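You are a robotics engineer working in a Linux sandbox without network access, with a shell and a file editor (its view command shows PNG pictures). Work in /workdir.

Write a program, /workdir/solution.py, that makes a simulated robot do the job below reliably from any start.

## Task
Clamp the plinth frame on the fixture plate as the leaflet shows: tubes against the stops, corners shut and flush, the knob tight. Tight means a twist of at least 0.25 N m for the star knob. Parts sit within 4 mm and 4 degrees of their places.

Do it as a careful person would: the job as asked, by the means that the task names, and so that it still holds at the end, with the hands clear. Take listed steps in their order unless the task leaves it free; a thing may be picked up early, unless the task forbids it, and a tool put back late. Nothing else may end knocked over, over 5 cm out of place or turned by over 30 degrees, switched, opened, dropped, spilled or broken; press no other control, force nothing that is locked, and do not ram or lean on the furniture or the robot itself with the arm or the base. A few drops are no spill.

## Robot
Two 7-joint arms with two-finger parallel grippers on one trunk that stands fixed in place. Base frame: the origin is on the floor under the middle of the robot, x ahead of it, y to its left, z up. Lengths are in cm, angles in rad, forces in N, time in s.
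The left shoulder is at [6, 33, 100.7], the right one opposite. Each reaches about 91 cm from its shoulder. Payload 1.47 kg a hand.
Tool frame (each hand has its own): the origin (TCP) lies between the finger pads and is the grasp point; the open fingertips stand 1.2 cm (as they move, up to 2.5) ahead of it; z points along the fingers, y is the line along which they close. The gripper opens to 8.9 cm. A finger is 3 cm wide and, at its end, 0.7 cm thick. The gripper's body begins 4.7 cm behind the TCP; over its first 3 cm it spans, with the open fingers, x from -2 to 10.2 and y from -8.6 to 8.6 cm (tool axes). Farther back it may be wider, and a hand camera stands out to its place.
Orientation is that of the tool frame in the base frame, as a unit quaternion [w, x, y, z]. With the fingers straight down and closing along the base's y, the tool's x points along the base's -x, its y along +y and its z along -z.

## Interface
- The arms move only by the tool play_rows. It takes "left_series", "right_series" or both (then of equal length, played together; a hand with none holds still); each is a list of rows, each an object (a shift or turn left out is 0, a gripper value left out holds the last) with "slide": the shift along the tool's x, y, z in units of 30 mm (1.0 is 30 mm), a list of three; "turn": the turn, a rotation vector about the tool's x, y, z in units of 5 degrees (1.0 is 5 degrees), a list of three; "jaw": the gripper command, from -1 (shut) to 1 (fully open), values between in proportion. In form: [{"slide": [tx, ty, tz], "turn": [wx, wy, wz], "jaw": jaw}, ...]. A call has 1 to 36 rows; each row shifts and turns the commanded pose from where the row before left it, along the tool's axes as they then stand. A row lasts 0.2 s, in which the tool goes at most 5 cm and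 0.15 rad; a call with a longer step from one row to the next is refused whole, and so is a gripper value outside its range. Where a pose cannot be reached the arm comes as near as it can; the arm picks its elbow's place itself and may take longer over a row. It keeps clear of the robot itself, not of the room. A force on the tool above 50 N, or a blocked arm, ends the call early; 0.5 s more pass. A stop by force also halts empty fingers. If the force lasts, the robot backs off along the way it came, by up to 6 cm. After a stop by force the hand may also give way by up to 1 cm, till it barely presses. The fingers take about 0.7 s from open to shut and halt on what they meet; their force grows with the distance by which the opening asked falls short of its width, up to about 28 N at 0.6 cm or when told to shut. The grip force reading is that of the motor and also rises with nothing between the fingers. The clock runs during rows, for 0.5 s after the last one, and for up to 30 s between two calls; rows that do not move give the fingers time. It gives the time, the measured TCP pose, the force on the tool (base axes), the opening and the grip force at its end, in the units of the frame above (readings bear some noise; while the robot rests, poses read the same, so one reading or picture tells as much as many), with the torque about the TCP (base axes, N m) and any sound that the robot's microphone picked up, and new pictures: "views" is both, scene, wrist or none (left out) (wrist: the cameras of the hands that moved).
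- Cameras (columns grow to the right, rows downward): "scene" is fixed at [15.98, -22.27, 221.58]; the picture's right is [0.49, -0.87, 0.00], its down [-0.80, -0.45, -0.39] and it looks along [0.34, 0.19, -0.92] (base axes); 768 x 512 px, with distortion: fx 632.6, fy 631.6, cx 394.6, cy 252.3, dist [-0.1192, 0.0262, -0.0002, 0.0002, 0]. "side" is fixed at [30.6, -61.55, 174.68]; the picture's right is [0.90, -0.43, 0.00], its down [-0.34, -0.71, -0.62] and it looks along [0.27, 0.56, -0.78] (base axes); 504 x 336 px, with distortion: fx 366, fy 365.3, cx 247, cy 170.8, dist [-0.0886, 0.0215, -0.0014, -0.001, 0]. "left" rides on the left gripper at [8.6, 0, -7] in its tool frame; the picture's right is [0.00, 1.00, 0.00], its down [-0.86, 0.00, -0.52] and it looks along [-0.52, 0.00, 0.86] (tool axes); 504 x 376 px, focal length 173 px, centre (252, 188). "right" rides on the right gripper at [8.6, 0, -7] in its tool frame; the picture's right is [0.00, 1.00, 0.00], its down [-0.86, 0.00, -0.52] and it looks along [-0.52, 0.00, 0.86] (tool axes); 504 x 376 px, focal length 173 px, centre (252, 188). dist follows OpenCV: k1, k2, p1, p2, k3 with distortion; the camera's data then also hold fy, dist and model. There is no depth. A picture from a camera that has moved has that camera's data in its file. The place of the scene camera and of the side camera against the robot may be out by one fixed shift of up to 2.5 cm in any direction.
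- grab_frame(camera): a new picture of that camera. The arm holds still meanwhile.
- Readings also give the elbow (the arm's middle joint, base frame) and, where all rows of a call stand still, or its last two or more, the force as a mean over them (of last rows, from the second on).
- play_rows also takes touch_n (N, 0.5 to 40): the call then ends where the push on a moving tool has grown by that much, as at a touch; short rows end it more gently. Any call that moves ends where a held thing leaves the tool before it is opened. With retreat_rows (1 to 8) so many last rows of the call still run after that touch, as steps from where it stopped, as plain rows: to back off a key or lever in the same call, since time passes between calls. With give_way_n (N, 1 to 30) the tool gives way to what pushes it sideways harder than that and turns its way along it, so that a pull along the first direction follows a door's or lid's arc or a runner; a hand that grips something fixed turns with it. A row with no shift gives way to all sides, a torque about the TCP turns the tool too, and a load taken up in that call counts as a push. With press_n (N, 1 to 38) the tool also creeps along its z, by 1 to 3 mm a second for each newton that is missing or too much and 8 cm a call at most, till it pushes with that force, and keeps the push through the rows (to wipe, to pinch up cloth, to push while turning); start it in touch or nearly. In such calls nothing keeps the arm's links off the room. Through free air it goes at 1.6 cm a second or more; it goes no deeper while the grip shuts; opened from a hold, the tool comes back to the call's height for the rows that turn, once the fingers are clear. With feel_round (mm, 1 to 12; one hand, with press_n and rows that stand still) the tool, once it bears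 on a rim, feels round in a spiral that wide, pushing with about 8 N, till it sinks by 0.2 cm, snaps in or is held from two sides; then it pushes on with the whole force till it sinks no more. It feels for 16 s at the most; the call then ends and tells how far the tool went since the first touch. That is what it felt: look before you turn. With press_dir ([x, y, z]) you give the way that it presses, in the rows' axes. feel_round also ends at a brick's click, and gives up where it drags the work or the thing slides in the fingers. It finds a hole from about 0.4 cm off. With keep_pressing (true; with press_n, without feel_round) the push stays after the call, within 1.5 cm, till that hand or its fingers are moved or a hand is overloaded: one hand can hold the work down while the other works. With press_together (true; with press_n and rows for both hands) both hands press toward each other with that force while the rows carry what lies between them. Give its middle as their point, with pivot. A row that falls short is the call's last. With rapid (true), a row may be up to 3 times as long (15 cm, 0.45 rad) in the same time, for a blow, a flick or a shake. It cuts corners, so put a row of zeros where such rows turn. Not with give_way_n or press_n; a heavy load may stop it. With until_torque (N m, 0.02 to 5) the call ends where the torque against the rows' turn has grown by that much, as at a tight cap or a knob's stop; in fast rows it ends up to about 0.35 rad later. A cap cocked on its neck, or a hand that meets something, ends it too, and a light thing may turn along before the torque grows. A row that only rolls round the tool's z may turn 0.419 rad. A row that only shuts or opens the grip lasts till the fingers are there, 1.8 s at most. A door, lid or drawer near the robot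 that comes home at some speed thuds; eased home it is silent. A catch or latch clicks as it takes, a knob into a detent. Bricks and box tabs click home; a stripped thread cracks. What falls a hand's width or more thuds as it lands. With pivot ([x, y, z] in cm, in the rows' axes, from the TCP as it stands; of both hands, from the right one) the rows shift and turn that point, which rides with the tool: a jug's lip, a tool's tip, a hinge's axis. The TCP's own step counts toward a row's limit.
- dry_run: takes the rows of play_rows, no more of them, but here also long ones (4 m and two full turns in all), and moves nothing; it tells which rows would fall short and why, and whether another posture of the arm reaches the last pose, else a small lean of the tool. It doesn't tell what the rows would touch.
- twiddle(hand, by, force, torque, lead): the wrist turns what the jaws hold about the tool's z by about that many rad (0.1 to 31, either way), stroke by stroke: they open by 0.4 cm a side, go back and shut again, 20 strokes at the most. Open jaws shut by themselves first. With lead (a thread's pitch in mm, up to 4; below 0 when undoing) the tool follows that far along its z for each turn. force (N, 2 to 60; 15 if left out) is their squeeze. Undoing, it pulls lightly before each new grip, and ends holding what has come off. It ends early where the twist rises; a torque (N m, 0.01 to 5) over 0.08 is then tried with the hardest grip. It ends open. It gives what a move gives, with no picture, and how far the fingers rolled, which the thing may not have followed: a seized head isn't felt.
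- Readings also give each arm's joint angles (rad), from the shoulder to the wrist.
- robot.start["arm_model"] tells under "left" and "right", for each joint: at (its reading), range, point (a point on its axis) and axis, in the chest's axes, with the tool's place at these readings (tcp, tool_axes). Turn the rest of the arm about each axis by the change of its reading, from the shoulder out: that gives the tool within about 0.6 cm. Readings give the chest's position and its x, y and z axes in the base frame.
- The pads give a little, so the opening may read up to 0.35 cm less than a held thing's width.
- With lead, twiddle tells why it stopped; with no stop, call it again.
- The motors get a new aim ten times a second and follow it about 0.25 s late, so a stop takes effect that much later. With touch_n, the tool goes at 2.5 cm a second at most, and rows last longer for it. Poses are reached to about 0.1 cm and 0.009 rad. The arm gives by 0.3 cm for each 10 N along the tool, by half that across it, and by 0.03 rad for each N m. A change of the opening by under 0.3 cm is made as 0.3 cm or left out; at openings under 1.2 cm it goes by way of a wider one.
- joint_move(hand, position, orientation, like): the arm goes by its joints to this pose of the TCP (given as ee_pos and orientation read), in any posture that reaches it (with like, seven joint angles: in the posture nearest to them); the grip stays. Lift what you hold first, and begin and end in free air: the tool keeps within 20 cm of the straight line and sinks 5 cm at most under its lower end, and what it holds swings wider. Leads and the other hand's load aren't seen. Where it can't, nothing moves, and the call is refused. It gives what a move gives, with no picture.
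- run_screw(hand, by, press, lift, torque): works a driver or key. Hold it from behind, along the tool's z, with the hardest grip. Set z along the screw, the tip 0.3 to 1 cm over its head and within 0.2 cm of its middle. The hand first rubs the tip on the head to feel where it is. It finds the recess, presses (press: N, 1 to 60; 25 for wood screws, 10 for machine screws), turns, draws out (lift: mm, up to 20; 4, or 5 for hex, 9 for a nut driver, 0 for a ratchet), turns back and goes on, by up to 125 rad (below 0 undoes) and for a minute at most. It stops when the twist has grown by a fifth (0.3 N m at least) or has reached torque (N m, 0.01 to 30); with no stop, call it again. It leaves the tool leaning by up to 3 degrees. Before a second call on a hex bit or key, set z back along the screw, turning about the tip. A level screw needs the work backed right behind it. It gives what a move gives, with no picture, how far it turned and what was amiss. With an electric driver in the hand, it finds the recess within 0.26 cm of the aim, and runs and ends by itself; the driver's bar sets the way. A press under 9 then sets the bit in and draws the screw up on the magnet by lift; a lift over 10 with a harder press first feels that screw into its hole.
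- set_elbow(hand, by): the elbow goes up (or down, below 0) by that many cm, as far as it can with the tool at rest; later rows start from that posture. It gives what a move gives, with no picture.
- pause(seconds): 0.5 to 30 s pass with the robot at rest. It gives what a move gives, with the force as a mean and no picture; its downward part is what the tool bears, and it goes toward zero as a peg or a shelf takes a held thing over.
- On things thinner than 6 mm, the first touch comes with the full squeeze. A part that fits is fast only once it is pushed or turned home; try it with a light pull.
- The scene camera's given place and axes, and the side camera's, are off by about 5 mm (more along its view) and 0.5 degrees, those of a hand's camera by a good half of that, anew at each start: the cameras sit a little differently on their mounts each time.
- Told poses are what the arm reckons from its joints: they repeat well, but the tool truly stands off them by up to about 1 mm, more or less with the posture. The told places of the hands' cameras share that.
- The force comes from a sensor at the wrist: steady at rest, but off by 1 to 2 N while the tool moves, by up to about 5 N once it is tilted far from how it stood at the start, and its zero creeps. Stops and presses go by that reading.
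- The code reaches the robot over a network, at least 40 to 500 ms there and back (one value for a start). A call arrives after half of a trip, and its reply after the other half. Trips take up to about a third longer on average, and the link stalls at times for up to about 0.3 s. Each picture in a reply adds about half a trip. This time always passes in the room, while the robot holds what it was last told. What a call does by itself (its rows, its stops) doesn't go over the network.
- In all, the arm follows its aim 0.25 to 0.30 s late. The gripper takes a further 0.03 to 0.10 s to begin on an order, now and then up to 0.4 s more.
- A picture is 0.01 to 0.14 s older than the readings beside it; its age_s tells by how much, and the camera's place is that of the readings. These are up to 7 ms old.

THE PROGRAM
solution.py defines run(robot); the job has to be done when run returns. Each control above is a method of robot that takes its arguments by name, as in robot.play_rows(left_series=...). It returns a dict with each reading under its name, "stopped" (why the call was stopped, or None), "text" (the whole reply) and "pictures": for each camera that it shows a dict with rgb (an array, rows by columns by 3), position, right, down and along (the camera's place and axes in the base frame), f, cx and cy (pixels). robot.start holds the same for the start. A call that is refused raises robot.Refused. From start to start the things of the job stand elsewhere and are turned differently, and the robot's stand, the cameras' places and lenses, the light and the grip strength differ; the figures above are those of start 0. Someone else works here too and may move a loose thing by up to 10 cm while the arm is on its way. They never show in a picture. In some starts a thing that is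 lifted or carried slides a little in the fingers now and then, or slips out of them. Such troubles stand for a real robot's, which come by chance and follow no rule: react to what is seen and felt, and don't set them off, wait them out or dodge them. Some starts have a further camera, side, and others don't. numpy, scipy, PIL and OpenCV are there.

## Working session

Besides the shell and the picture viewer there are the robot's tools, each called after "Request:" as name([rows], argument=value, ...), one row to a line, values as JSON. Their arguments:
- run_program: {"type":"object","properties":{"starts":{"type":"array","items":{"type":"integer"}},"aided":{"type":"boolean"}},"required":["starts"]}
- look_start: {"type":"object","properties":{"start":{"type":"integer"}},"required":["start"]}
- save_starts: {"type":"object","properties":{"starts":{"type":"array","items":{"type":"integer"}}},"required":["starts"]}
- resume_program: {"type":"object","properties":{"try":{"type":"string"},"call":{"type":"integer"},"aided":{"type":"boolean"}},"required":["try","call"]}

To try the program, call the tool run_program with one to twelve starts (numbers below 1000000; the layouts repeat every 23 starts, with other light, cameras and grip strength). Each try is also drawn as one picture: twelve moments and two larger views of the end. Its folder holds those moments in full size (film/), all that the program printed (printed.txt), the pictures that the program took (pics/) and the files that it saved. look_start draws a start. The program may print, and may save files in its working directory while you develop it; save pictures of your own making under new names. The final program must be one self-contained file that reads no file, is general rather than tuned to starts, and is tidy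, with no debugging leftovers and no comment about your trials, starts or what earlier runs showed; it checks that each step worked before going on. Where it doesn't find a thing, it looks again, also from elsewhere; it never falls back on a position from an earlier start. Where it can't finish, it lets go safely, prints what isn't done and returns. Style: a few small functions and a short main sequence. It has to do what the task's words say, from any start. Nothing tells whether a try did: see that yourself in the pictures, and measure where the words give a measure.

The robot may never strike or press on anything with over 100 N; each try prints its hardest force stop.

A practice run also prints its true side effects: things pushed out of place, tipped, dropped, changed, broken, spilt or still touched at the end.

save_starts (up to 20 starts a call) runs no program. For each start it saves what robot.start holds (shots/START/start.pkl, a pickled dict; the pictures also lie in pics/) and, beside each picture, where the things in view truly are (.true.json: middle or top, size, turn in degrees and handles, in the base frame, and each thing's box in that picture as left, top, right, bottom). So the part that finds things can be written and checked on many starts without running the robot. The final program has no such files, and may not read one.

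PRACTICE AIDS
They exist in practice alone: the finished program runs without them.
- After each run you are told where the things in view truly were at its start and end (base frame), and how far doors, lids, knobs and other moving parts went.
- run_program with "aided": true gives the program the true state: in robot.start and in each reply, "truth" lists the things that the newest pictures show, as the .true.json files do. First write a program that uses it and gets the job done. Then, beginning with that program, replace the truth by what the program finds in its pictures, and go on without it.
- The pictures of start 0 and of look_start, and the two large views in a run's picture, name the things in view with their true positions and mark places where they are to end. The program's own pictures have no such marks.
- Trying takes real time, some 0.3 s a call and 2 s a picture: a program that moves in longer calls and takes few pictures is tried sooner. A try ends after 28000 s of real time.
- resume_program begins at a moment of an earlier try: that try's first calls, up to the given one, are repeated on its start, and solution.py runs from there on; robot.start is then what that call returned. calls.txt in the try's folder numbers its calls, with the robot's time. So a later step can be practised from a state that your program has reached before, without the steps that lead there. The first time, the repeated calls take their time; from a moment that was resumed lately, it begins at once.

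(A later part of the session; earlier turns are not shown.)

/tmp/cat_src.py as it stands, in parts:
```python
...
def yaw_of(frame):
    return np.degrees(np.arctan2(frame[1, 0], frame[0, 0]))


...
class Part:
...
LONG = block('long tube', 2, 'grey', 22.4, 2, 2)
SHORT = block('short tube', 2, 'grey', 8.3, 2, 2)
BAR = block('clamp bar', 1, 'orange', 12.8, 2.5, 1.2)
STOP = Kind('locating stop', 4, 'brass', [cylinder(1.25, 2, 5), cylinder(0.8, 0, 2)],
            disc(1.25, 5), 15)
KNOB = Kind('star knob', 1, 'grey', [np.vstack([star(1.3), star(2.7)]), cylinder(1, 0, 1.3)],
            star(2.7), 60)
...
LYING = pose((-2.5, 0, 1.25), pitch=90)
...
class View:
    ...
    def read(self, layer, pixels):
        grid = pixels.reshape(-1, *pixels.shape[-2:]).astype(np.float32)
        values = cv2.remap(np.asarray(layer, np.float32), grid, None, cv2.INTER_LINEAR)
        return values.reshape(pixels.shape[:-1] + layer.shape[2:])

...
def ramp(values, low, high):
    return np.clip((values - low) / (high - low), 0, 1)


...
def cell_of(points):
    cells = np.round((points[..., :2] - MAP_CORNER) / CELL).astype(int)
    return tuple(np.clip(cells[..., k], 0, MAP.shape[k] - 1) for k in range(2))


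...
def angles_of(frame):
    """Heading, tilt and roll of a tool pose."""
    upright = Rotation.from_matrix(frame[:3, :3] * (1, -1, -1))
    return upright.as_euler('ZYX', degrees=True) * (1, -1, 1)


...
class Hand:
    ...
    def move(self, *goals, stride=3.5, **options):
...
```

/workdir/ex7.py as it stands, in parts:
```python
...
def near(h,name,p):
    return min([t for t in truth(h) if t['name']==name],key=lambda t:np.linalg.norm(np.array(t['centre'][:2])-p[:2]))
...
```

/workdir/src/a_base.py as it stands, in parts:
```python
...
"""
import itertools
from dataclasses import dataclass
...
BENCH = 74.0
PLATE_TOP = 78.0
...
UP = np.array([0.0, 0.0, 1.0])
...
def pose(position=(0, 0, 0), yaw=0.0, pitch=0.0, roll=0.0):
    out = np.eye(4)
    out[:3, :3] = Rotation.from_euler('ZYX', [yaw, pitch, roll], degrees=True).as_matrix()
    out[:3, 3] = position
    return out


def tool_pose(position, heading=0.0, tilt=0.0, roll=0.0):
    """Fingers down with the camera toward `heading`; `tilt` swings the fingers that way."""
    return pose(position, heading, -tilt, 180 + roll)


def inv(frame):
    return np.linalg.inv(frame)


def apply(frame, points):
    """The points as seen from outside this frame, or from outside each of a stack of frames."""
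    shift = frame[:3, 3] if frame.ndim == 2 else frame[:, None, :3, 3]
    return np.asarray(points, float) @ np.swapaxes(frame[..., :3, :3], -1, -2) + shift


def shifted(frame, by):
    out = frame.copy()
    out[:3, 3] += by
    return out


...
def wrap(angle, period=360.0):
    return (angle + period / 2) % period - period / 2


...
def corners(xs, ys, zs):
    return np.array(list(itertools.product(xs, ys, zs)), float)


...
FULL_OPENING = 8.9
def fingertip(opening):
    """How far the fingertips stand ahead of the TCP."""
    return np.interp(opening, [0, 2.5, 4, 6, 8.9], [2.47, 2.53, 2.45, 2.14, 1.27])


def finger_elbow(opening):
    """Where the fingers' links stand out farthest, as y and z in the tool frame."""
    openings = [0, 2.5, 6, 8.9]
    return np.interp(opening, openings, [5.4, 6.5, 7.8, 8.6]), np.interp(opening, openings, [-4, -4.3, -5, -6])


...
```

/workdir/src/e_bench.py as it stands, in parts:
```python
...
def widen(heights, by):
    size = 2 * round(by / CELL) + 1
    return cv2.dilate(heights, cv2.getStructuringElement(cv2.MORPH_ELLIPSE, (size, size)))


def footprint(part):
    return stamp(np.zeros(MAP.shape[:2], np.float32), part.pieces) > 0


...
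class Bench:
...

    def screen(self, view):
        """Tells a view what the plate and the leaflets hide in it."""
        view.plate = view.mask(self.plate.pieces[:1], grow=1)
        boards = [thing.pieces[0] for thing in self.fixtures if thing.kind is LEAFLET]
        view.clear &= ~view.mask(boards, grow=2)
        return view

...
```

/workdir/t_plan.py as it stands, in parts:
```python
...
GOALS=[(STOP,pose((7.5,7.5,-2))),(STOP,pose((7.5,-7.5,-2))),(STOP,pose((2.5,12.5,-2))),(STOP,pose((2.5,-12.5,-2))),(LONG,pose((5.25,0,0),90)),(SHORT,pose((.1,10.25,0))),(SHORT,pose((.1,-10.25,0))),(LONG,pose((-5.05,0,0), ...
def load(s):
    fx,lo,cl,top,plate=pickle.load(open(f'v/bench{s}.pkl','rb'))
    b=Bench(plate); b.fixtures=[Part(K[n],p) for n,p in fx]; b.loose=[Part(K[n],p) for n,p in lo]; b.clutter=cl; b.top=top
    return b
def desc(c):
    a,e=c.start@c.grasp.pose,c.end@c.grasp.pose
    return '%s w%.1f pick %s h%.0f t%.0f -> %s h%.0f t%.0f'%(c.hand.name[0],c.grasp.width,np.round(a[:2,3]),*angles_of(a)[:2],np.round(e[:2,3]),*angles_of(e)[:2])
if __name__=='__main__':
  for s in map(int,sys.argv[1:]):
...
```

Request:
run_program(starts=[22,17], aided=true)

```text
start 22: the program ran to its end; ended at 51 s after 40 calls; force stops 0; side effects: none; picture: runs/010_start22/film.png
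truly, at the start (base frame, cm): locating stop middle [66.6, -19.9, 76.9], turned -97.0 degrees; locating stop middle [89.0, -20.0, 76.5], turned 17.0 degrees; locating stop middle [64.5, -32.4, 76.5], turned 23.0 degrees; locating stop middle [77.7, -16.9, 76.5], turned 82.0 degrees; long tube middle [54.7, 26.4, 75.0], turned -4.0 degrees; short tube middle [69.9, 38.9, 75.0], turned -20.0 degrees; short tube middle [91.6, 35.6, 75.0], turned 76.0 degrees; long tube middle [64.8, 31.5, 75.0], turned 1.0 degrees; clamp bar middle [62.8, -11.8, 74.6], turned -86.0 degrees; star knob middle [42.3, -18.3, 75.3], turned -75.0 degrees; square stop rack middle [69.0, -23.1, 75.2], turned -97.0 degrees
truly, at the end (base frame, cm): locating stop middle [66.6, -19.9, 76.9], turned -97.0 degrees; locating stop middle [89.0, -20.0, 76.5], turned 17.0 degrees; locating stop middle [64.5, -32.4, 76.5], turned 23.0 degrees; locating stop middle [77.7, -16.9, 76.5], turned 82.0 degrees; long tube middle [54.7, 26.4, 75.0], turned -4.0 degrees; short tube middle [69.9, 38.9, 75.0], turned -20.0 degrees; short tube middle [84.0, 37.5, 75.0], turned 68.0 degrees; long tube middle [64.8, 31.5, 75.0], turned 1.0 degrees; clamp bar middle [62.9, -13.9, 74.6], turned -73.0 degrees; star knob middle [42.5, -23.1, 75.3], turned -75.0 degrees; angle stop middle [68.5, 46.0, 76.5], turned -90.0 degrees; tall stop middle [73.5, 46.0, 77.3], turned -90.0 degrees; ball handle middle [61.5, 47.0, 76.5], turned -90.0 degrees; short stop rack middle [71.0, 46.0, 75.0], turned -90.0 degrees; push cap middle [55.5, 47.5, 74.8], turned -90.0 degrees; bending lever middle [60.7, 53.5, 76.2], turned 0.0 degrees
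before short tube [91.6, 35.6, 75.0] 76.0 0
[14.5] above: left pos [90.65 35.42 79.79] ang [ 0.23 50.05 -0.49] F [ 0.  -0.1  0.2] w 0.0 stop=
[16.9] touch: left pos [90.67 35.49 78.73] ang [ 0.23 50.05 -0.49] F [0.3 0.1 1. ] w 0.0 stop=stopped in row 8 (left hand): the force on the tool changed by as much
[90.67 35.6  78.74]
[18.2] press: left pos [90.73 35.48 78.72] ang [ 0.23 50.67 -0.49] F [-1.7 -0.4  6.7] w 0.0 stop=
[21.3] drag: left pos [82.93 37.34 78.71] ang [ 0.16 51.03 -0.33] F [ 2.3 -0.9  7. ] w 0.0 stop=
after short tube [84.0, 37.5, 75.0] 68.0 0
before clamp bar [62.8, -11.8, 74.6] -86.0 0
[29.9] above: right pos [ 62.7  -11.89  78.58] ang [-0.11 -0.11 -0.  ] F [ 0.2 -0.1  0. ] w 0.0 stop=
[32.3] touch: right pos [ 62.76 -11.87  77.57] ang [-0.11 -0.11 -0.  ] F [ 0.  -0.1  0.1] w 0.0 stop=stopped in row 8 (right hand): the force on the tool changed by as muc
[ 62.8  -11.8   77.67]
[33.6] press: right pos [ 62.83 -11.85  77.55] ang [-0.11 -0.    0.  ] F [-3.6 -1.5  8.6] w 0.0 stop=
[35.3] drag: right pos [ 62.97 -14.46  77.56] ang [0.11 0.34 0.34] F [0.3 2.7 7.9] w 0.0 stop=
after clamp bar [62.9, -13.9, 74.6] -73.0 0
before star knob [42.3, -18.3, 75.3] -75.0 0
[42.4] above: right pos [ 42.24 -18.36  80.3 ] ang [ 0.   -0.34  0.11] F [ 0.2 -0.1  0.3] w 0.0 stop=
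[44.8] touch: right pos [ 42.32 -18.32  79.09] ang [ 0.   -0.34  0.23] F [ 0.  -0.1  0.4] w 0.0 stop=stopped in row 8 (right hand): the force on the tool changed by as muc
[ 42.3  -18.3   79.17]
[46.0] press: right pos [ 42.42 -18.31  79.08] ang [ 0.   -0.11  0.23] F [-2.3 -1.1  8.5] w 0.0 stop=
[48.3] drag: right pos [ 42.49 -23.09  79.08] ang [0.11 0.   0.34] F [0.  2.3 6.7] w 0.0 stop=
after star knob [42.5, -23.1, 75.3] -75.0 0

start 17: the program ran to its end; ended at 43 s after 29 calls; force stops 0; side effects: none; picture: runs/010_start17/film.png
truly, at the start (base frame, cm): locating stop middle [67.0, -17.9, 76.9], turned -88.0 degrees; locating stop middle [82.6, -21.6, 76.5], turned -32.0 degrees; locating stop middle [67.2, -23.5, 76.9], turned -88.0 degrees; locating stop middle [61.2, -30.3, 76.5], turned 111.0 degrees; long tube middle [62.1, 22.1, 75.0], turned 3.0 degrees; short tube middle [58.1, 41.3, 75.0], turned -2.0 degrees; short tube middle [86.4, 40.4, 75.0], turned -62.0 degrees; long tube middle [55.9, 31.0, 75.0], turned 15.0 degrees; clamp bar middle [46.7, -0.3, 74.6], turned -64.0 degrees; star knob middle [45.2, -8.6, 75.3], turned -28.0 degrees; push cap middle [55.5, 47.5, 74.8], turned -90.0 degrees; square stop rack middle [69.9, -20.6, 75.2], turned -88.0 degrees; bending lever middle [60.7, 53.5, 76.2], turned 0.0 degrees; ball handle middle [61.5, 47.0, 76.5], turned -90.0 degrees; spacer ring middle [55.0, 85.5, 74.4], turned -90.0 degrees
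truly, at the end (base frame, cm): locating stop middle [67.0, -17.9, 76.9], turned -88.0 degrees; locating stop middle [82.6, -21.6, 76.5], turned -32.0 degrees; locating stop middle [67.2, -23.5, 76.9], turned -88.0 degrees; locating stop middle [61.2, -30.3, 76.5], turned 111.0 degrees; long tube middle [62.3, 25.7, 75.0], turned -7.0 degrees; short tube middle [58.1, 41.3, 75.0], turned -2.0 degrees; short tube middle [86.4, 40.4, 75.0], turned -62.0 degrees; long tube middle [55.9, 31.0, 75.0], turned 15.0 degrees; clamp bar middle [42.1, -0.2, 74.6], turned -64.0 degrees; star knob middle [45.2, -8.6, 75.3], turned -28.0 degrees; angle stop middle [68.5, 46.0, 76.5], turned -90.0 degrees; ball handle middle [61.5, 47.0, 76.5], turned -90.0 degrees; tall stop middle [73.5, 46.0, 77.3], turned -90.0 degrees; short stop rack middle [71.0, 46.0, 75.0], turned -90.0 degrees; leaflet middle [87.0, 6.6, 87.3], turned -91.0 degrees; push cap middle [55.5, 47.5, 74.8], turned -90.0 degrees
before long tube [62.1, 22.1, 75.0] 3.0 0
[16.3] above: left pos [62.17 22.42 79.54] ang [ 0.    0.46 -0.11] F [0.1 0.  0.1] w 0.0 stop=
[18.7] touch: left pos [62.15 22.38 78.39] ang [-0.11  0.46 -0.11] F [ 0.1  0.1 -0.1] w 0.0 stop=stopped in row 8 (left hand): the force on the tool changed by as much
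[62.1  22.4  78.47]
[20.1] press: left pos [62.22 22.36 78.38] ang [-0.11  0.34 -0.11] F [-3.4  0.7  9.2] w 0.0 stop=
[22.1] drag: left pos [62.44 26.32 78.39] ang [ 0.    0.8  -0.23] F [ 1.1 -0.1  7.7] w 0.0 stop=
after long tube [62.3, 25.7, 75.0] -7.0 0
before clamp bar [46.7, -0.3, 74.6] -64.0 0
[32.6] above: right pos [45.18 -1.03 78.65] ang [ 0.11 -0.   -0.11] F [0.1 0.  0.5] w 0.0 stop=
[35.1] touch: right pos [45.19 -0.95 77.63] ang [ 0.11 -0.   -0.11] F [ 0.1 -0.2  0.2] w 0.0 stop=stopped in row 8 (right hand): the force on the tool changed by as muc
[45.2  -1.   77.67]
[36.5] press: right pos [45.2  -0.94 77.62] ang [ 0.11 -0.   -0.11] F [-2.2 -2.   6.6] w 0.0 stop=
[38.9] drag: right pos [40.44 -0.9  77.62] ang [0.11 0.34 0.11] F [ 2.6 -0.1  4.8] w 0.0 stop=
after clamp bar [42.1, -0.2, 74.6] -64.0 0
```

```bash
cd /workdir
cat > src/g_plan.py <<'EOF'


# ---------------------------------------------------------------- choosing grasps

SHOULDER = np.array([6.0, 33.0, 100.7])
TRAVEL_HEIGHT = 89.0
FINGER_GAP = 0.6
REGRASP_COST = 2.0
DRAG_COST = 4.0
NO_WAY = 1e6


@dataclass(eq=False)
class Grasp:
    pose: np.ndarray  # of the tool, in the part's frame
    width: float
    cost: float
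    exact: bool       # good for fitting the part, and not just for shifting it

    @property
    def opening(self):
        return min(self.width + 2 * FINGER_GAP, FULL_OPENING)


def grasps(width, lowest, offsets, tilts, turn=0.0, exact=True, frame=np.eye(4)):
    """Grasps across `width`, with the pads' lowest corner that far over the part's foot."""
    out = []
    for (offset, cost), tilt in itertools.product(offsets.items(), tilts):
        tip = (offset, 0, lowest + 1.6 * abs(np.sin(np.radians(tilt))))
        tool = pose(yaw=turn) @ tool_pose(tip, 0, tilt) @ pose(-UP * fingertip(width))
        out.append(Grasp(inv(frame) @ tool, width, cost, exact))
    return out


TILTS = (-20, -10, 0, 10, 20, 30, 40, 50, 57)
GRASPS = {
    LONG: grasps(2, 0.3, {1.2: 0, 0: 0.3}, TILTS[1:5])
    + grasps(2, 0.3, {-1.5: 0.8, 2.5: 0.8}, TILTS[1:6], exact=False),
    SHORT: grasps(2, 0.3, {-1.4: 0, -2.2: 0.5, 0: 0, 1.4: 0.3}, TILTS[1:6])
    + grasps(2, 0.3, {-1.4: 0, -2.2: 0.5, 0: 0}, TILTS[6:], exact=False),
    BAR: grasps(2.5, 0.2, {0: 0, 1.2: 0.3, -1.2: 0.4, 2.4: 1.2, -2.4: 1.5}, TILTS[1:7]),
    KNOB: grasps(3.7, 0.8, {0: 0}, [0])
    + grasps(3.7, 0.8, {0: 0, 0.5: 0.6, -0.5: 0.6}, TILTS[:6], exact=False),
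    STOP: grasps(2.5, 2.35, {0: 0, 0.45: 0.2, -0.45: 0.2}, TILTS[1:])
    + grasps(2.5, 2.35, {0: 0, 0.45: 0.2}, (-55, -45, -33, -25))
    + grasps(2.5, 0.25, {1: 0}, (-45, -40, -33) + TILTS, frame=LYING)
    + grasps(5, 0.25, {0: 1}, TILTS, 90, False, LYING)
    + [grasp for turn in (-24, -12, 12, 24, 156, 168, 180, 192, 204) for grasp in
       grasps(2.5 + abs(wrap(turn, 180)) / 24, 0.25, {np.cos(np.radians(turn)): abs(wrap(turn, 180)) / 12},
              TILTS[2:], turn, turn == 180, LYING)],
}


def shell(near, far, step):
    """Points on the solid between two rectangles, each given as (x0, x1, y0, y1, z)."""
    sizes = [max(end[k + 1] - end[k] for end in (near, far)) for k in (0, 2)] + [far[4] - near[4]]
    u, v, w = np.meshgrid(*[np.linspace(0, 1, int(abs(size) / step) + 2) for size in sizes])
    skin = (u % 1 == 0) | (v % 1 == 0) | (w % 1 == 0)
    x0, x1, y0, y1, z = (np.array(near) + np.outer(w[skin], np.subtract(far, near))).T
    return np.stack([x0 + u[skin] * (x1 - x0), y0 + v[skin] * (y1 - y0), z], -1)


BODY = np.vstack([shell((-2.5, 3.5, -5.5, 5.5, -4.3), (-4.4, 4.4, -5.6, 5.6, -15), 1.3),
                  shell((-6.5, -3, -2.5, 2.5, -7.5), (-6.5, -3, -2.5, 2.5, -12.5), 1.0),
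                  shell((7, 11.2, -1.9, 1.9, -5.8), (7, 11.2, -1.9, 1.9, -10), 1.0),
                  shell((4, 11, -2, 2, -10), (4, 7, -2, 2, -16), 1.5),
                  shell((-5.5, 5.5, -5.5, 5.5, -15), (-6.5, 6.5, -6.5, 6.5, -31), 2.5)])


@functools.lru_cache
def finger_points(width, opening):
    """Points on the fingers and their links, all the way from `opening` to shut on `width`."""
    inner, outer, tip = width / 2 + 0.3, opening / 2, fingertip(width)
    elbow_y, elbow_z = finger_elbow(opening)
    finger = np.vstack([
        shell((-1.6, 1.6, inner, outer + 0.75, tip), (-1.6, 1.6, inner, outer + 1.3, tip - 4.2), 0.5),
        shell((-1.7, 1.7, inner, outer + 2.2, tip - 4.0), (-1.7, 1.7, 1, elbow_y + 0.5, elbow_z + 0.4), 0.9)])
    return np.vstack([finger, finger * (1, -1, 1)])


def strain(side, tools):
    """What these tool poses cost an arm, in reach and in wrist posture."""
    shoulder, ahead = SHOULDER * (1, side, 1), tools[:, :3, 2]
    stretch = 0.0
    for lift in (0.0, np.maximum(TRAVEL_HEIGHT - tools[:, 2:3, 3], 0)):
        way = shoulder - (tools[:, :3, 3] + lift * UP - 24.7 * ahead)
        axial = np.sum(way * ahead, axis=1)
        radial = np.linalg.norm(way - axial[:, None] * ahead, axis=1)
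        stretch = np.maximum(stretch, np.hypot(axial, radial - 7.6))
    way = tools[:, :2, 3] - shoulder[:2]
    heading = np.degrees(np.arctan2(tools[:, 0, 1], -tools[:, 1, 1]))
    tilt = np.degrees(np.arctan2(tools[:, 2, 0], -tools[:, 2, 2]))
    twist = abs(heading - np.degrees(np.arctan2(way[:, 1], way[:, 0])))
    cost = (tilt / 30) ** 2 * np.where(tilt < 0, 1.5, 1) + (twist / 110) ** 2 + ramp(stretch, 60, 64.3)
    fit = (abs(tools[:, 2, 1]) < 0.03) & (ahead[:, 2] < -0.4) & (twist < 140) & (stretch < 64.3)
    return np.where(fit, cost, NO_WAY)


def first(items):
    return items[0]


class Room:
    """The space that a hand has when it takes or sets down one part."""

    def __init__(self, bench, part):
        self.bench, self.part = bench, part
        heights = bench.heights(without=part)
        self.near = {gap: widen(heights, gap) for gap in (0.25, 0.5, 1.0, 2.0)}
        self.edge = widen(1.0 - bench.top, 2.0) > 0

    def cost(self, tool, width, opening):
        body, fingers = apply(tool, BODY), apply(tool, finger_points(width, opening))
        if (body[:, 2] < self.near[1.0][cell_of(body)]).any():
            return NO_WAY
        cells = cell_of(fingers)
        return sum(cost for gap, cost in ((0.25, NO_WAY), (0.5, 1.5), (1.0, 0.7))
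                   if (fingers[:, 2] < self.near[gap][cells]).any())

    def crowding(self, frame, gap):
        """How many cells under the part, were it to lie so, come that near to anything else."""
        return ((self.near[gap] > BENCH + 0.1) | self.edge)[footprint(Part(self.part.kind, frame))].sum()

    def holds(self, hand, frame, shifts=(0,)):
        """For each grasp of the part, were it to lie so: the cost and the pose that is grasped."""
        kind, out = self.part.kind, []
        turns = np.array([frame @ pose(yaw=yaw) for yaw in np.arange(0, 360, kind.period)])
        for grasp in GRASPS[kind]:
            tools = turns @ grasp.pose
            costs, best = strain(hand.side, tools), (NO_WAY, None)
            for k in np.argsort(costs):
                if costs[k] < best[0]:
                    tight = max(self.cost(shifted(tools[k], by), grasp.width, grasp.opening) for by in shifts)
                    best = min(best, (costs[k] + tight, turns[k]), key=first)
            out.append(best)
        return out

    def resting_places(self):
        """Free places in front of the plate, where either hand can take the part anew."""
        lying = self.part.kind is STOP and not self.part.upright
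        turns = range(-90, 91, 45) if lying else [0] if self.part.kind.period < 180 else (0, -45, 45, 90)
        for turn in turns:
            spots = [pose(apply(self.bench.plate.pose, (x, y, BENCH - PLATE_TOP)), 180 * lying + turn)
                     for x in (-16, -19, -22) for y in (0, -8, 8, -16, 16, -24, 24)]
            spots = [spot @ LYING if lying else spot for spot in spots]
            yield from itertools.islice((spot for spot in spots if not self.crowding(spot, 2.0)), 2)

    def slides(self):
        """Shifts along the bench that take the part out into the open without meeting anything."""
        for yaw, length in itertools.product(range(0, 360, 30), (3, 6, 10)):
            shift = apply(pose(yaw=yaw), (length, 0, 0))
            if not self.crowding(shifted(self.part.pose, shift), 1.0):
                crowd = [self.crowding(shifted(self.part.pose, shift * share), 0.25) for share in np.arange(5) / 4]
                if crowd == sorted(crowd, reverse=True):
                    yield shift

    def presses(self, hand):
        """Tool poses with the shut fingertips on the part's top, with their costs, best first."""
        x, y, z = self.part.kind.top.max(axis=0)
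        spots = corners(np.linspace(-1, 1, 5) * max(x - 2, 0) / 1.2, (0, 0.4 - y, y - 0.4), [z])
        options = [(tool_pose(apply(self.part.pose, spot), heading, tilt)
                    @ pose((1.5 * (tilt > 0), 0, -fingertip(0))), abs(spot[:2]) @ (0.3, 1.5))
                   for spot in spots for heading in range(-90, 91, 15) for tilt in TILTS[2:]]
        costs = strain(hand.side, np.array([tool for tool, _ in options])) + [cost for _, cost in options]
        options = [(cost + self.cost(tool, 0, 0), tool) for cost, (tool, _) in zip(costs, options) if cost < NO_WAY]
        return sorted((option for option in options if option[0] < NO_WAY), key=first)[:10]


@dataclass
class Move:
    """One move of a part by one hand. Without a grasp's width it is a drag along the bench."""
    cost: float
    hand: Hand = None
    grasp: Grasp = None
    start: np.ndarray = None
    end: np.ndarray = None
    final: bool = False


def cheapest(moves):
    return min(moves, key=lambda move: move.cost, default=Move(NO_WAY))


def best_carry(kind, takes, sets, final):
    return cheapest(Move(take[0] + put[0] + grasp.cost, hand, grasp, take[1], put[1], final)
                    for hand in takes for grasp, take, put in zip(GRASPS[kind], takes[hand], sets[hand])
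                    if grasp.exact or not final)


def best_drag(room, hand, shift, presses):
    start = room.part.pose
    for cost, tool in presses:
        way = np.array([shifted(tool, shift * share) for share in (0.3, 0.6, 1.0)])
        if max(strain(hand.side, way)) + max(room.cost(there, 0, 0) for there in way) < NO_WAY:
            grasp = Grasp(inv(start) @ tool, 0.0, 0.0, False)
            return Move(cost / 2 + np.linalg.norm(shift) / 10, hand, grasp, start, shifted(start, shift))
    return Move(NO_WAY)


def plan(bench, hands, part, goal, clearance):
    """The first move of the cheapest way to the goal, with the cost of that whole way."""
    room, kind = Room(bench, part), part.kind

    def holds(frame, shifts=(0,)):
        return {hand: room.holds(hand, frame, shifts) for hand in hands}

    def onward(move, takes, extra):
        staged = min(best_carry(kind, takes, takes, False).cost * 2, NO_WAY) + 2 * REGRASP_COST
        move.cost += extra + min(best_carry(kind, takes, sets, True).cost, staged + (move.grasp.width > 0) * NO_WAY)
        return move

    takes, sets, moves = holds(part.pose), holds(goal, (0, clearance)), []
    if not bench.under_plate(part):
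        moves.append(best_carry(kind, takes, sets, True))
        if moves[0].cost > REGRASP_COST + 2 and best_carry(kind, takes, takes, False).cost < NO_WAY:
            for rests in map(holds, room.resting_places()):
                moves.append(onward(best_carry(kind, takes, rests, False), rests, REGRASP_COST))
    if cheapest(moves).cost > DRAG_COST + 4 and kind is not STOP:
        presses = {hand: room.presses(hand) for hand in hands}
        for shift in room.slides():
            drag = cheapest(best_drag(room, hand, shift, presses[hand]) for hand in hands)
            if drag.cost < NO_WAY:
                moves.append(onward(drag, holds(drag.end), DRAG_COST))
    return cheapest(moves)
EOF
sed -i 's/^import itertools/import functools\nimport itertools/' src/a_base.py
python3 - <<'EOF'
s=open('/workdir/src/e_bench.py').read()
s=s.replace('''    def screen(self, view):''','''    def under_plate(self, part):
        """Whether the part would catch on the plate's rim if it were lifted."""
        rim = widen(footprint(self.plate).astype(np.uint8), 0.25)
        return part.pose[2, 3] < PLATE_TOP - 2.5 and rim[footprint(part)].any()

    def screen(self, view):''')
open('/workdir/src/e_bench.py','w').write(s)
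s=open('/workdir/t_plan.py').read()
i=s.index("if __name__")
s=s[:i]+'''CL={4:(-.5,0,0),5:(-.5,-.5,0),6:(-.5,.5,0),7:(-.5,0,0)}
if __name__=='__main__':
  for s in map(int,sys.argv[1:]):
    b=load(s); t0=time.time()
    for n,(k,g) in enumerate(GOALS):
        g=b.plate.pose@g
        for it in range(4):
            opts=[(plan(b,hands,p,g,np.array(CL.get(n,(0,0,0)))),p) for p in b.loose if p.kind is k]
            if not opts: print(s,k.name,'missing'); break
            c,p=min(opts,key=lambda o:o[0].cost); cost,fin=c.cost,c.final
            if cost>=NO_WAY: print(s,k.name,'NO WAY',p.pose[:3,3]); b.loose.remove(p); b.fitted.append(Part(k,g)); break
            if cost>5 or not fin or it: print(s,k.name,'' if p.upright else 'lying','%.1f'%cost,desc(c),'' if fin else 'STAGE' if c.grasp.width else 'DRAG')
            p.pose=c.end
            if fin: b.loose.remove(p); b.fitted.append(p); break
    print(s,'time %.1f'%(time.time()-t0),flush=True)
'''
open('/workdir/t_plan.py','w').write(s)
EOF
export OMP_NUM_THREADS=1 OPENBLAS_NUM_THREADS=1
(python3 t_plan.py $(seq 0 11) > v/o1.txt 2>&1 &  python3 t_plan.py $(seq 12 22) > v/o2.txt 2>&1; wait); cat v/o1.txt v/o2.txt
```

```text
0 short tube  6.3 l w0.0 pick [83. 34.] h-30 t40 -> [73. 34.] h-30 t40 DRAG
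0 short tube  0.3 l w2.0 pick [72. 33.] h18 t10 -> [60. -4.] h-0 t10 
0 time 1.7
1 short tube  6.7 l w0.0 pick [82. 33.] h-30 t30 -> [79. 39.] h-30 t30 DRAG
1 short tube  1.6 l w2.0 pick [77. 37.] h53 t10 -> [59. -4.] h-0 t10 
1 star knob  4.4 r w0.0 pick [ 52. -11.] h-0 t-0 -> [ 50. -14.] h-0 t-0 DRAG
1 star knob  0.1 l w3.7 pick [ 50. -14.] h-59 t-0 -> [61.  6.] h-0 t-0 
1 time 2.1
2 locating stop lying 10.4 r w3.0 pick [ 82. -24.] h14 t20 -> [ 45. -10.] h102 t20 STAGE
2 locating stop lying 5.7 r w2.5 pick [45. -8.] h90 t-33 -> [62. -8.] h30 t57 
2 clamp bar  4.6 r w0.0 pick [46.  1.] h45 t-0 -> [43.  2.] h45 t-0 DRAG
2 clamp bar  0.3 l w2.5 pick [43.  2.] h18 t-0 -> [61.  6.] h-0 t-0 
2 time 3.1
3 time 1.0
4 locating stop lying 6.6 r w2.5 pick [ 73. -32.] h-88 t-33 -> [62. -2.] h30 t57 
4 short tube  5.5 l w0.0 pick [64. 45.] h30 t-0 -> [64. 42.] h30 t-0 DRAG
4 short tube  0.7 l w2.0 pick [62. 41.] h10 t10 -> [59. 21.] h-0 t10 
4 short tube  7.6 l w0.0 pick [84. 45.] h15 t30 -> [76. 40.] h15 t30 DRAG
4 short tube  2.1 l w2.0 pick [75. 42.] h-82 t-0 -> [59.  1.] h-0 t-0 
4 long tube  4.7 l w0.0 pick [56. 29.] h0 t-0 -> [53. 30.] h0 t-0 DRAG
4 long tube  0.4 l w2.0 pick [54. 30.] h-9 t-0 -> [56. 10.] h-90 t-0 
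4 star knob  2.1 r w3.7 pick [ 61. -13.] h12 t-0 -> [45.  3.] h60 t-0 STAGE
4 star knob  0.1 l w3.7 pick [45.  3.] h-60 t-0 -> [61. 11.] h-0 t-0 
4 time 4.2
5 short tube  7.8 l w0.0 pick [90. 36.] h-0 t40 -> [80. 36.] h-0 t40 DRAG
5 short tube  1.6 l w2.0 pick [78. 35.] h39 t10 -> [59. -4.] h-0 t10 
5 long tube  5.1 l w0.0 pick [64. 25.] h45 t10 -> [64. 28.] h45 t10 DRAG
5 long tube  0.6 l w2.0 pick [64. 27.] h6 t-10 -> [56.  4.] h-90 t-10 
5 time 2.3
6 star knob  5.1 l w0.0 pick [ 59. -12.] h-75 t10 -> [ 58. -14.] h-75 t10 DRAG
6 star knob  0.7 r w3.7 pick [ 58. -13.] h79 t-0 -> [61.  6.] h60 t-0 
6 time 1.7
7 time 1.4
8 short tube  6.2 l w0.0 pick [85. 38.] h0 t30 -> [75. 38.] h0 t30 DRAG
8 short tube  0.6 l w2.0 pick [74. 39.] h-56 t10 -> [60. -4.] h0 t10 
8 clamp bar  5.4 r w0.0 pick [ 60. -13.] h15 t-0 -> [ 58. -16.] h15 t-0 DRAG
8 clamp bar  1.1 r w2.5 pick [ 58. -16.] h44 t10 -> [61.  6.] h0 t10 
8 time 2.1
9 locating stop  6.5 r w2.5 pick [ 89. -21.] h45 t50 -> [62. -8.] h30 t50 
9 short tube  8.9 l w0.0 pick [91. 34.] h-15 t40 -> [82. 39.] h-15 t40 DRAG
9 short tube  1.9 l w2.0 pick [82. 39.] h-34 t20 -> [59. -4.] h-0 t20 
9 time 1.9
10 locating stop lying 8.9 r w5.0 pick [ 76. -34.] h-0 t10 -> [46. -2.] h-0 t-5 STAGE
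10 locating stop lying 5.6 l w2.5 pick [45. -5.] h-90 t-33 -> [62. -6.] h-30 t57 
10 short tube  3.4 l w2.0 pick [78. 40.] h-4 t10 -> [46. 30.] h-0 t10 STAGE
10 short tube  0.5 l w2.0 pick [43. 30.] h0 t-0 -> [59. 16.] h-0 t-0 
10 short tube missing
10 time 2.8
11 locating stop lying 11.7 r w5.0 pick [74. -8.] h151 t-10 -> [45. -2.] h-0 t5 STAGE
11 locating stop lying 5.6 l w2.5 pick [45. -5.] h-90 t-33 -> [62. -6.] h-30 t57 
11 time 2.7
12 short tube  7.2 l w0.0 pick [83. 33.] h-0 t20 -> [80. 39.] h-0 t20 DRAG
12 short tube  2.2 l w2.0 pick [79. 37.] h72 t20 -> [59. -4.] h-0 t20 
12 time 1.6
13 locating stop lying 10.3 r w3.0 pick [ 77. -36.] h75 t10 -> [45. -3.] h78 t10 STAGE
13 locating stop lying 5.6 l w2.5 pick [45. -5.] h-90 t-33 -> [62. 19.] h-15 t57 
13 locating stop NO WAY [ 85.52 -20.73  75.25]
13 short tube  4.2 l w2.0 pick [78. 34.] h55 t10 -> [46. 30.] h-0 t10 STAGE
13 short tube  0.6 l w2.0 pick [43. 30.] h0 t-0 -> [59. -4.] h-0 t-0 
13 time 2.6
14 locating stop lying 10.6 r w2.5 pick [ 81. -27.] h13 t30 -> [45. -2.] h90 t30 STAGE
14 locating stop lying 5.6 r w2.5 pick [45.  1.] h90 t-33 -> [62. -7.] h30 t57 
14 clamp bar NO WAY [ 84.67 -25.37  74.  ]
14 time 2.8
15 time 1.0
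16 long tube  4.8 l w0.0 pick [58. 24.] h-15 t-0 -> [57. 26.] h-15 t-0 DRAG
16 long tube  0.5 l w2.0 pick [57. 26.] h-9 t10 -> [56.  5.] h-90 t10 
16 clamp bar  4.9 r w0.0 pick [ 63. -12.] h90 t-0 -> [ 60. -13.] h90 t-0 DRAG
16 clamp bar  0.4 r w2.5 pick [ 60. -13.] h0 t10 -> [61.  6.] h-0 t10 
16 time 2.2
17 short tube  7.5 l w0.0 pick [86. 40.] h0 t30 -> [78. 35.] h0 t30 DRAG
17 short tube  1.8 l w2.0 pick [76. 37.] h-62 t10 -> [59. -4.] h-0 t10 
17 long tube  5.7 l w0.0 pick [62. 23.] h90 t10 -> [62. 29.] h90 t10 DRAG
17 long tube  0.3 l w2.0 pick [63. 28.] h3 t-0 -> [56.  5.] h-90 t-0 
17 clamp bar  5.3 l w0.0 pick [47. -0.] h-45 t-0 -> [44. -0.] h-45 t-0 DRAG
17 clamp bar  1.0 r w2.5 pick [43. -0.] h25 t10 -> [61.  6.] h-0 t10 
17 time 2.6
18 star knob  4.9 r w0.0 pick [ 66. -11.] h0 t-0 -> [ 66. -14.] h0 t-0 DRAG
18 star knob  0.6 r w3.7 pick [ 66. -15.] h-35 t-0 -> [62.  6.] h60 t-0 
18 time 1.7
19 short tube  3.4 l w2.0 pick [77. 40.] h16 t10 -> [46.  5.] h-45 t10 STAGE
19 short tube  0.6 l w2.0 pick [44.  8.] h-45 t-0 -> [59. -4.] h0 t-0 
19 time 1.3
20 short tube  3.2 l w2.0 pick [77. 39.] h11 t10 -> [46. -3.] h-45 t10 STAGE
20 short tube  0.6 l w2.0 pick [44. -0.] h-45 t-0 -> [59. -4.] h-0 t-0 
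20 time 1.5
21 star knob  4.6 l w0.0 pick [ 57. -12.] h-75 t10 -> [ 55. -13.] h-75 t10 DRAG
21 star knob  0.2 l w3.7 pick [ 55. -12.] h-85 t-0 -> [62.  6.] h0 t-0 
21 time 1.9
22 short tube  5.3 l w0.0 pick [71. 38.] h-45 t10 -> [71. 32.] h-45 t10 DRAG
22 short tube  0.6 l w2.0 pick [68. 34.] h-20 t-0 -> [59. 16.] h0 t-0 
22 short tube NO WAY [91.52 35.83 74.  ]
22 clamp bar  5.4 r w0.0 pick [ 63. -12.] h45 t-0 -> [ 61. -15.] h45 t-0 DRAG
22 clamp bar  1.0 r w2.5 pick [ 61. -15.] h3 t10 -> [61.  6.] h0 t10 
22 time 2.8
```

```bash
cd /workdir; cat > t_dbg.py <<'EOF'
from t_plan import *
b=load(13); b.loose=[p for p in b.loose if p.kind is not STOP or p.pose[0,3]>84]
p=[p for p in b.loose if p.kind is STOP][0]; print(p.pose)
for f in b.fixtures: print(f.kind.name,f.pose[:3,3],yaw_of(f.pose))
room=Room(b,p)
turns=np.array([p.pose @ pose(yaw=yaw) for yaw in np.arange(0, 360, 15)])
for g in GRASPS[STOP]:
    tools=turns@g.pose; c=strain(-1,tools)
    for t,ci in zip(tools,c):
        if ci<NO_WAY:
            body,f=apply(t,BODY),apply(t,finger_points(g.width,g.opening))
            hb=body[:,2]<room.near[1.0][cell_of(body)]; hf=f[:,2]<room.near[.25][cell_of(f)]
            print(t[:3,3],angles_of(t),g.width,'%.1f'%ci,hb.sum(),hf.sum(),body[hb][:1],BODY[hb][:1],f[hf][:1],finger_points(g.width,g.opening)[hf][:1])
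EOF
python3 t_dbg.py; python3 - <<'EOF'
import pickle,glob,cv2
for i in (1,):
    pic=pickle.load(open(f'/workdir/runs/008_start13/R{i}.pkl','rb'))[0]
    cv2.imwrite('/workdir/v/l.png',cv2.resize(pic['rgb'][...,::-1],None,fx=2,fy=2))
EOF
```

```text
[[  0.    -0.01   1.    85.52]
 [  0.     1.     0.01 -20.73]
 [ -1.     0.     0.    75.25]
 [  0.     0.     0.     1.  ]]
leaflet [75.82  5.28 74.  ] 0.8616542518559995
leaflet [76.28 69.8  74.  ] -0.10044227189505904
rack [ 77.45 -24.87  74.  ] 1.5144780783407747
[ 87.75 -20.7   77.24] [ 0.76 30.   -0.  ] 2.5 2.0 73 34 [[ 83.36 -15.26  79.71]] [[-2.5 -5.5 -4.3]] [[ 84.14 -15.72  79.98]] [[-1.7  -5.03 -4.14]]
[ 87.39 -20.71  77.22] [ 0.76 40.   -0.  ] 2.5 2.1 62 34 [[ 82.64 -15.27  78.9 ]] [[-2.5 -5.5 -4.3]] [[ 83.36 -15.73  79.3 ]] [[-1.7  -5.03 -4.14]]
[ 87.08 -20.71  77.1 ] [ 0.76 50.   -0.  ] 2.5 2.8 54 34 [[ 82.1  -15.28  77.95]] [[-2.5 -5.5 -4.3]] [[ 82.75 -15.74  78.46]] [[-1.7  -5.03 -4.14]]
[ 86.89 -20.71  76.97] [ 0.76 57.   -0.  ] 2.5 3.6 71 34 [[ 81.85 -15.28  77.22]] [[-2.5 -5.5 -4.3]] [[ 82.43 -15.75  77.8 ]] [[-1.7  -5.03 -4.14]]
[ 87.39 -20.43  77.18] [-23.24  40.    -0.  ] 3.5 2.6 144 64 [[ 85.26 -13.53  78.86]] [[-2.5 -5.5 -4.3]] [[ 85.4  -15.86  78.87]] [[-1.7  -3.41 -3.64]]
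[ 87.11 -20.31  77.07] [-23.24  50.    -0.  ] 3.5 3.3 147 69 [[ 84.78 -13.32  77.92]] [[-2.5 -5.5 -4.3]] [[ 84.9  -15.64  78.1 ]] [[-1.7  -3.41 -3.64]]
[ 86.95 -20.24  76.94] [-23.24  57.    -0.  ] 3.5 3.9 154 74 [[ 84.55 -13.23  77.19]] [[-2.5 -5.5 -4.3]] [[ 84.64 -15.54  77.5 ]] [[-1.7  -3.41 -3.64]]
[ 87.4  -20.58  77.2 ] [-11.24  40.    -0.  ] 3.0 2.3 84 50 [[ 83.88 -14.27  78.88]] [[-2.5 -5.5 -4.3]] [[ 84.29 -15.56  79.35]] [[-1.7  -4.32 -4.24]]
[ 87.1  -20.52  77.08] [-11.24  50.    -0.  ] 3.0 2.9 84 56 [[ 83.36 -14.17  77.93]] [[-2.5 -5.5 -4.3]] [[ 84.13 -15.85  78.07]] [[-1.7  -4.   -3.55]]
[ 86.92 -20.48  76.96] [-11.24  57.    -0.  ] 3.0 3.6 97 56 [[ 83.12 -14.12  77.2 ]] [[-2.5 -5.5 -4.3]] [[ 83.86 -15.8   77.47]] [[-1.7  -4.   -3.55]]
[ 87.75 -20.76  77.22] [12.76 30.   -0.  ] 3.0 1.9 46 31 [[ 82.33 -16.35  79.69]] [[-2.5 -5.5 -4.3]] [[ 82.93 -15.73  80.04]] [[-1.7  -5.97 -4.24]]
[ 87.4  -20.84  77.2 ] [12.76 40.   -0.  ] 3.0 2.1 30 29 [[ 81.62 -16.51  78.88]] [[-2.5 -5.5 -4.3]] [[ 82.79 -15.76  79.9 ]] [[-0.85 -5.97 -4.24]]
[ 87.1  -20.91  77.08] [12.76 50.   -0.  ] 3.0 2.8 20 25 [[ 81.64 -16.5   78.59]] [[-1.64 -5.5  -4.3 ]] [[ 82.61 -15.8   79.81]] [[ 0.   -5.97 -4.24]]
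[ 86.92 -20.95  76.96] [12.76 57.   -0.  ] 3.0 3.6 37 24 [[ 81.32 -16.58  77.92]] [[-1.64 -5.5  -4.3 ]] [[ 82.59 -15.81  79.98]] [[ 0.85 -5.97 -4.24]]
[ 87.4  -20.98  77.18] [24.76 40.   -0.  ] 3.5 2.2 6 13 [[ 83.83 -16.57  81.62]] [[ 1.79 -5.5  -4.3 ]] [[ 81.95 -15.83  80.5 ]] [[ 0.   -6.96 -4.34]]
[ 87.12 -21.11  77.07] [24.76 50.   -0.  ] 3.5 2.8 1 8 [[ 83.87 -16.56  82.51]] [[ 3.5 -5.5 -4.3]] [[ 82.18 -15.72  81.16]] [[ 1.7  -6.96 -4.34]]
[ 86.96 -21.19  76.94] [24.76 57.   -0.  ] 3.5 3.6 21 5 [[ 76.99 -23.03  75.57]] [[-6.5 -2.5 -7.5]] [[ 79.96 -15.81  78.59]] [[-0.85 -7.82 -4.34]]
```

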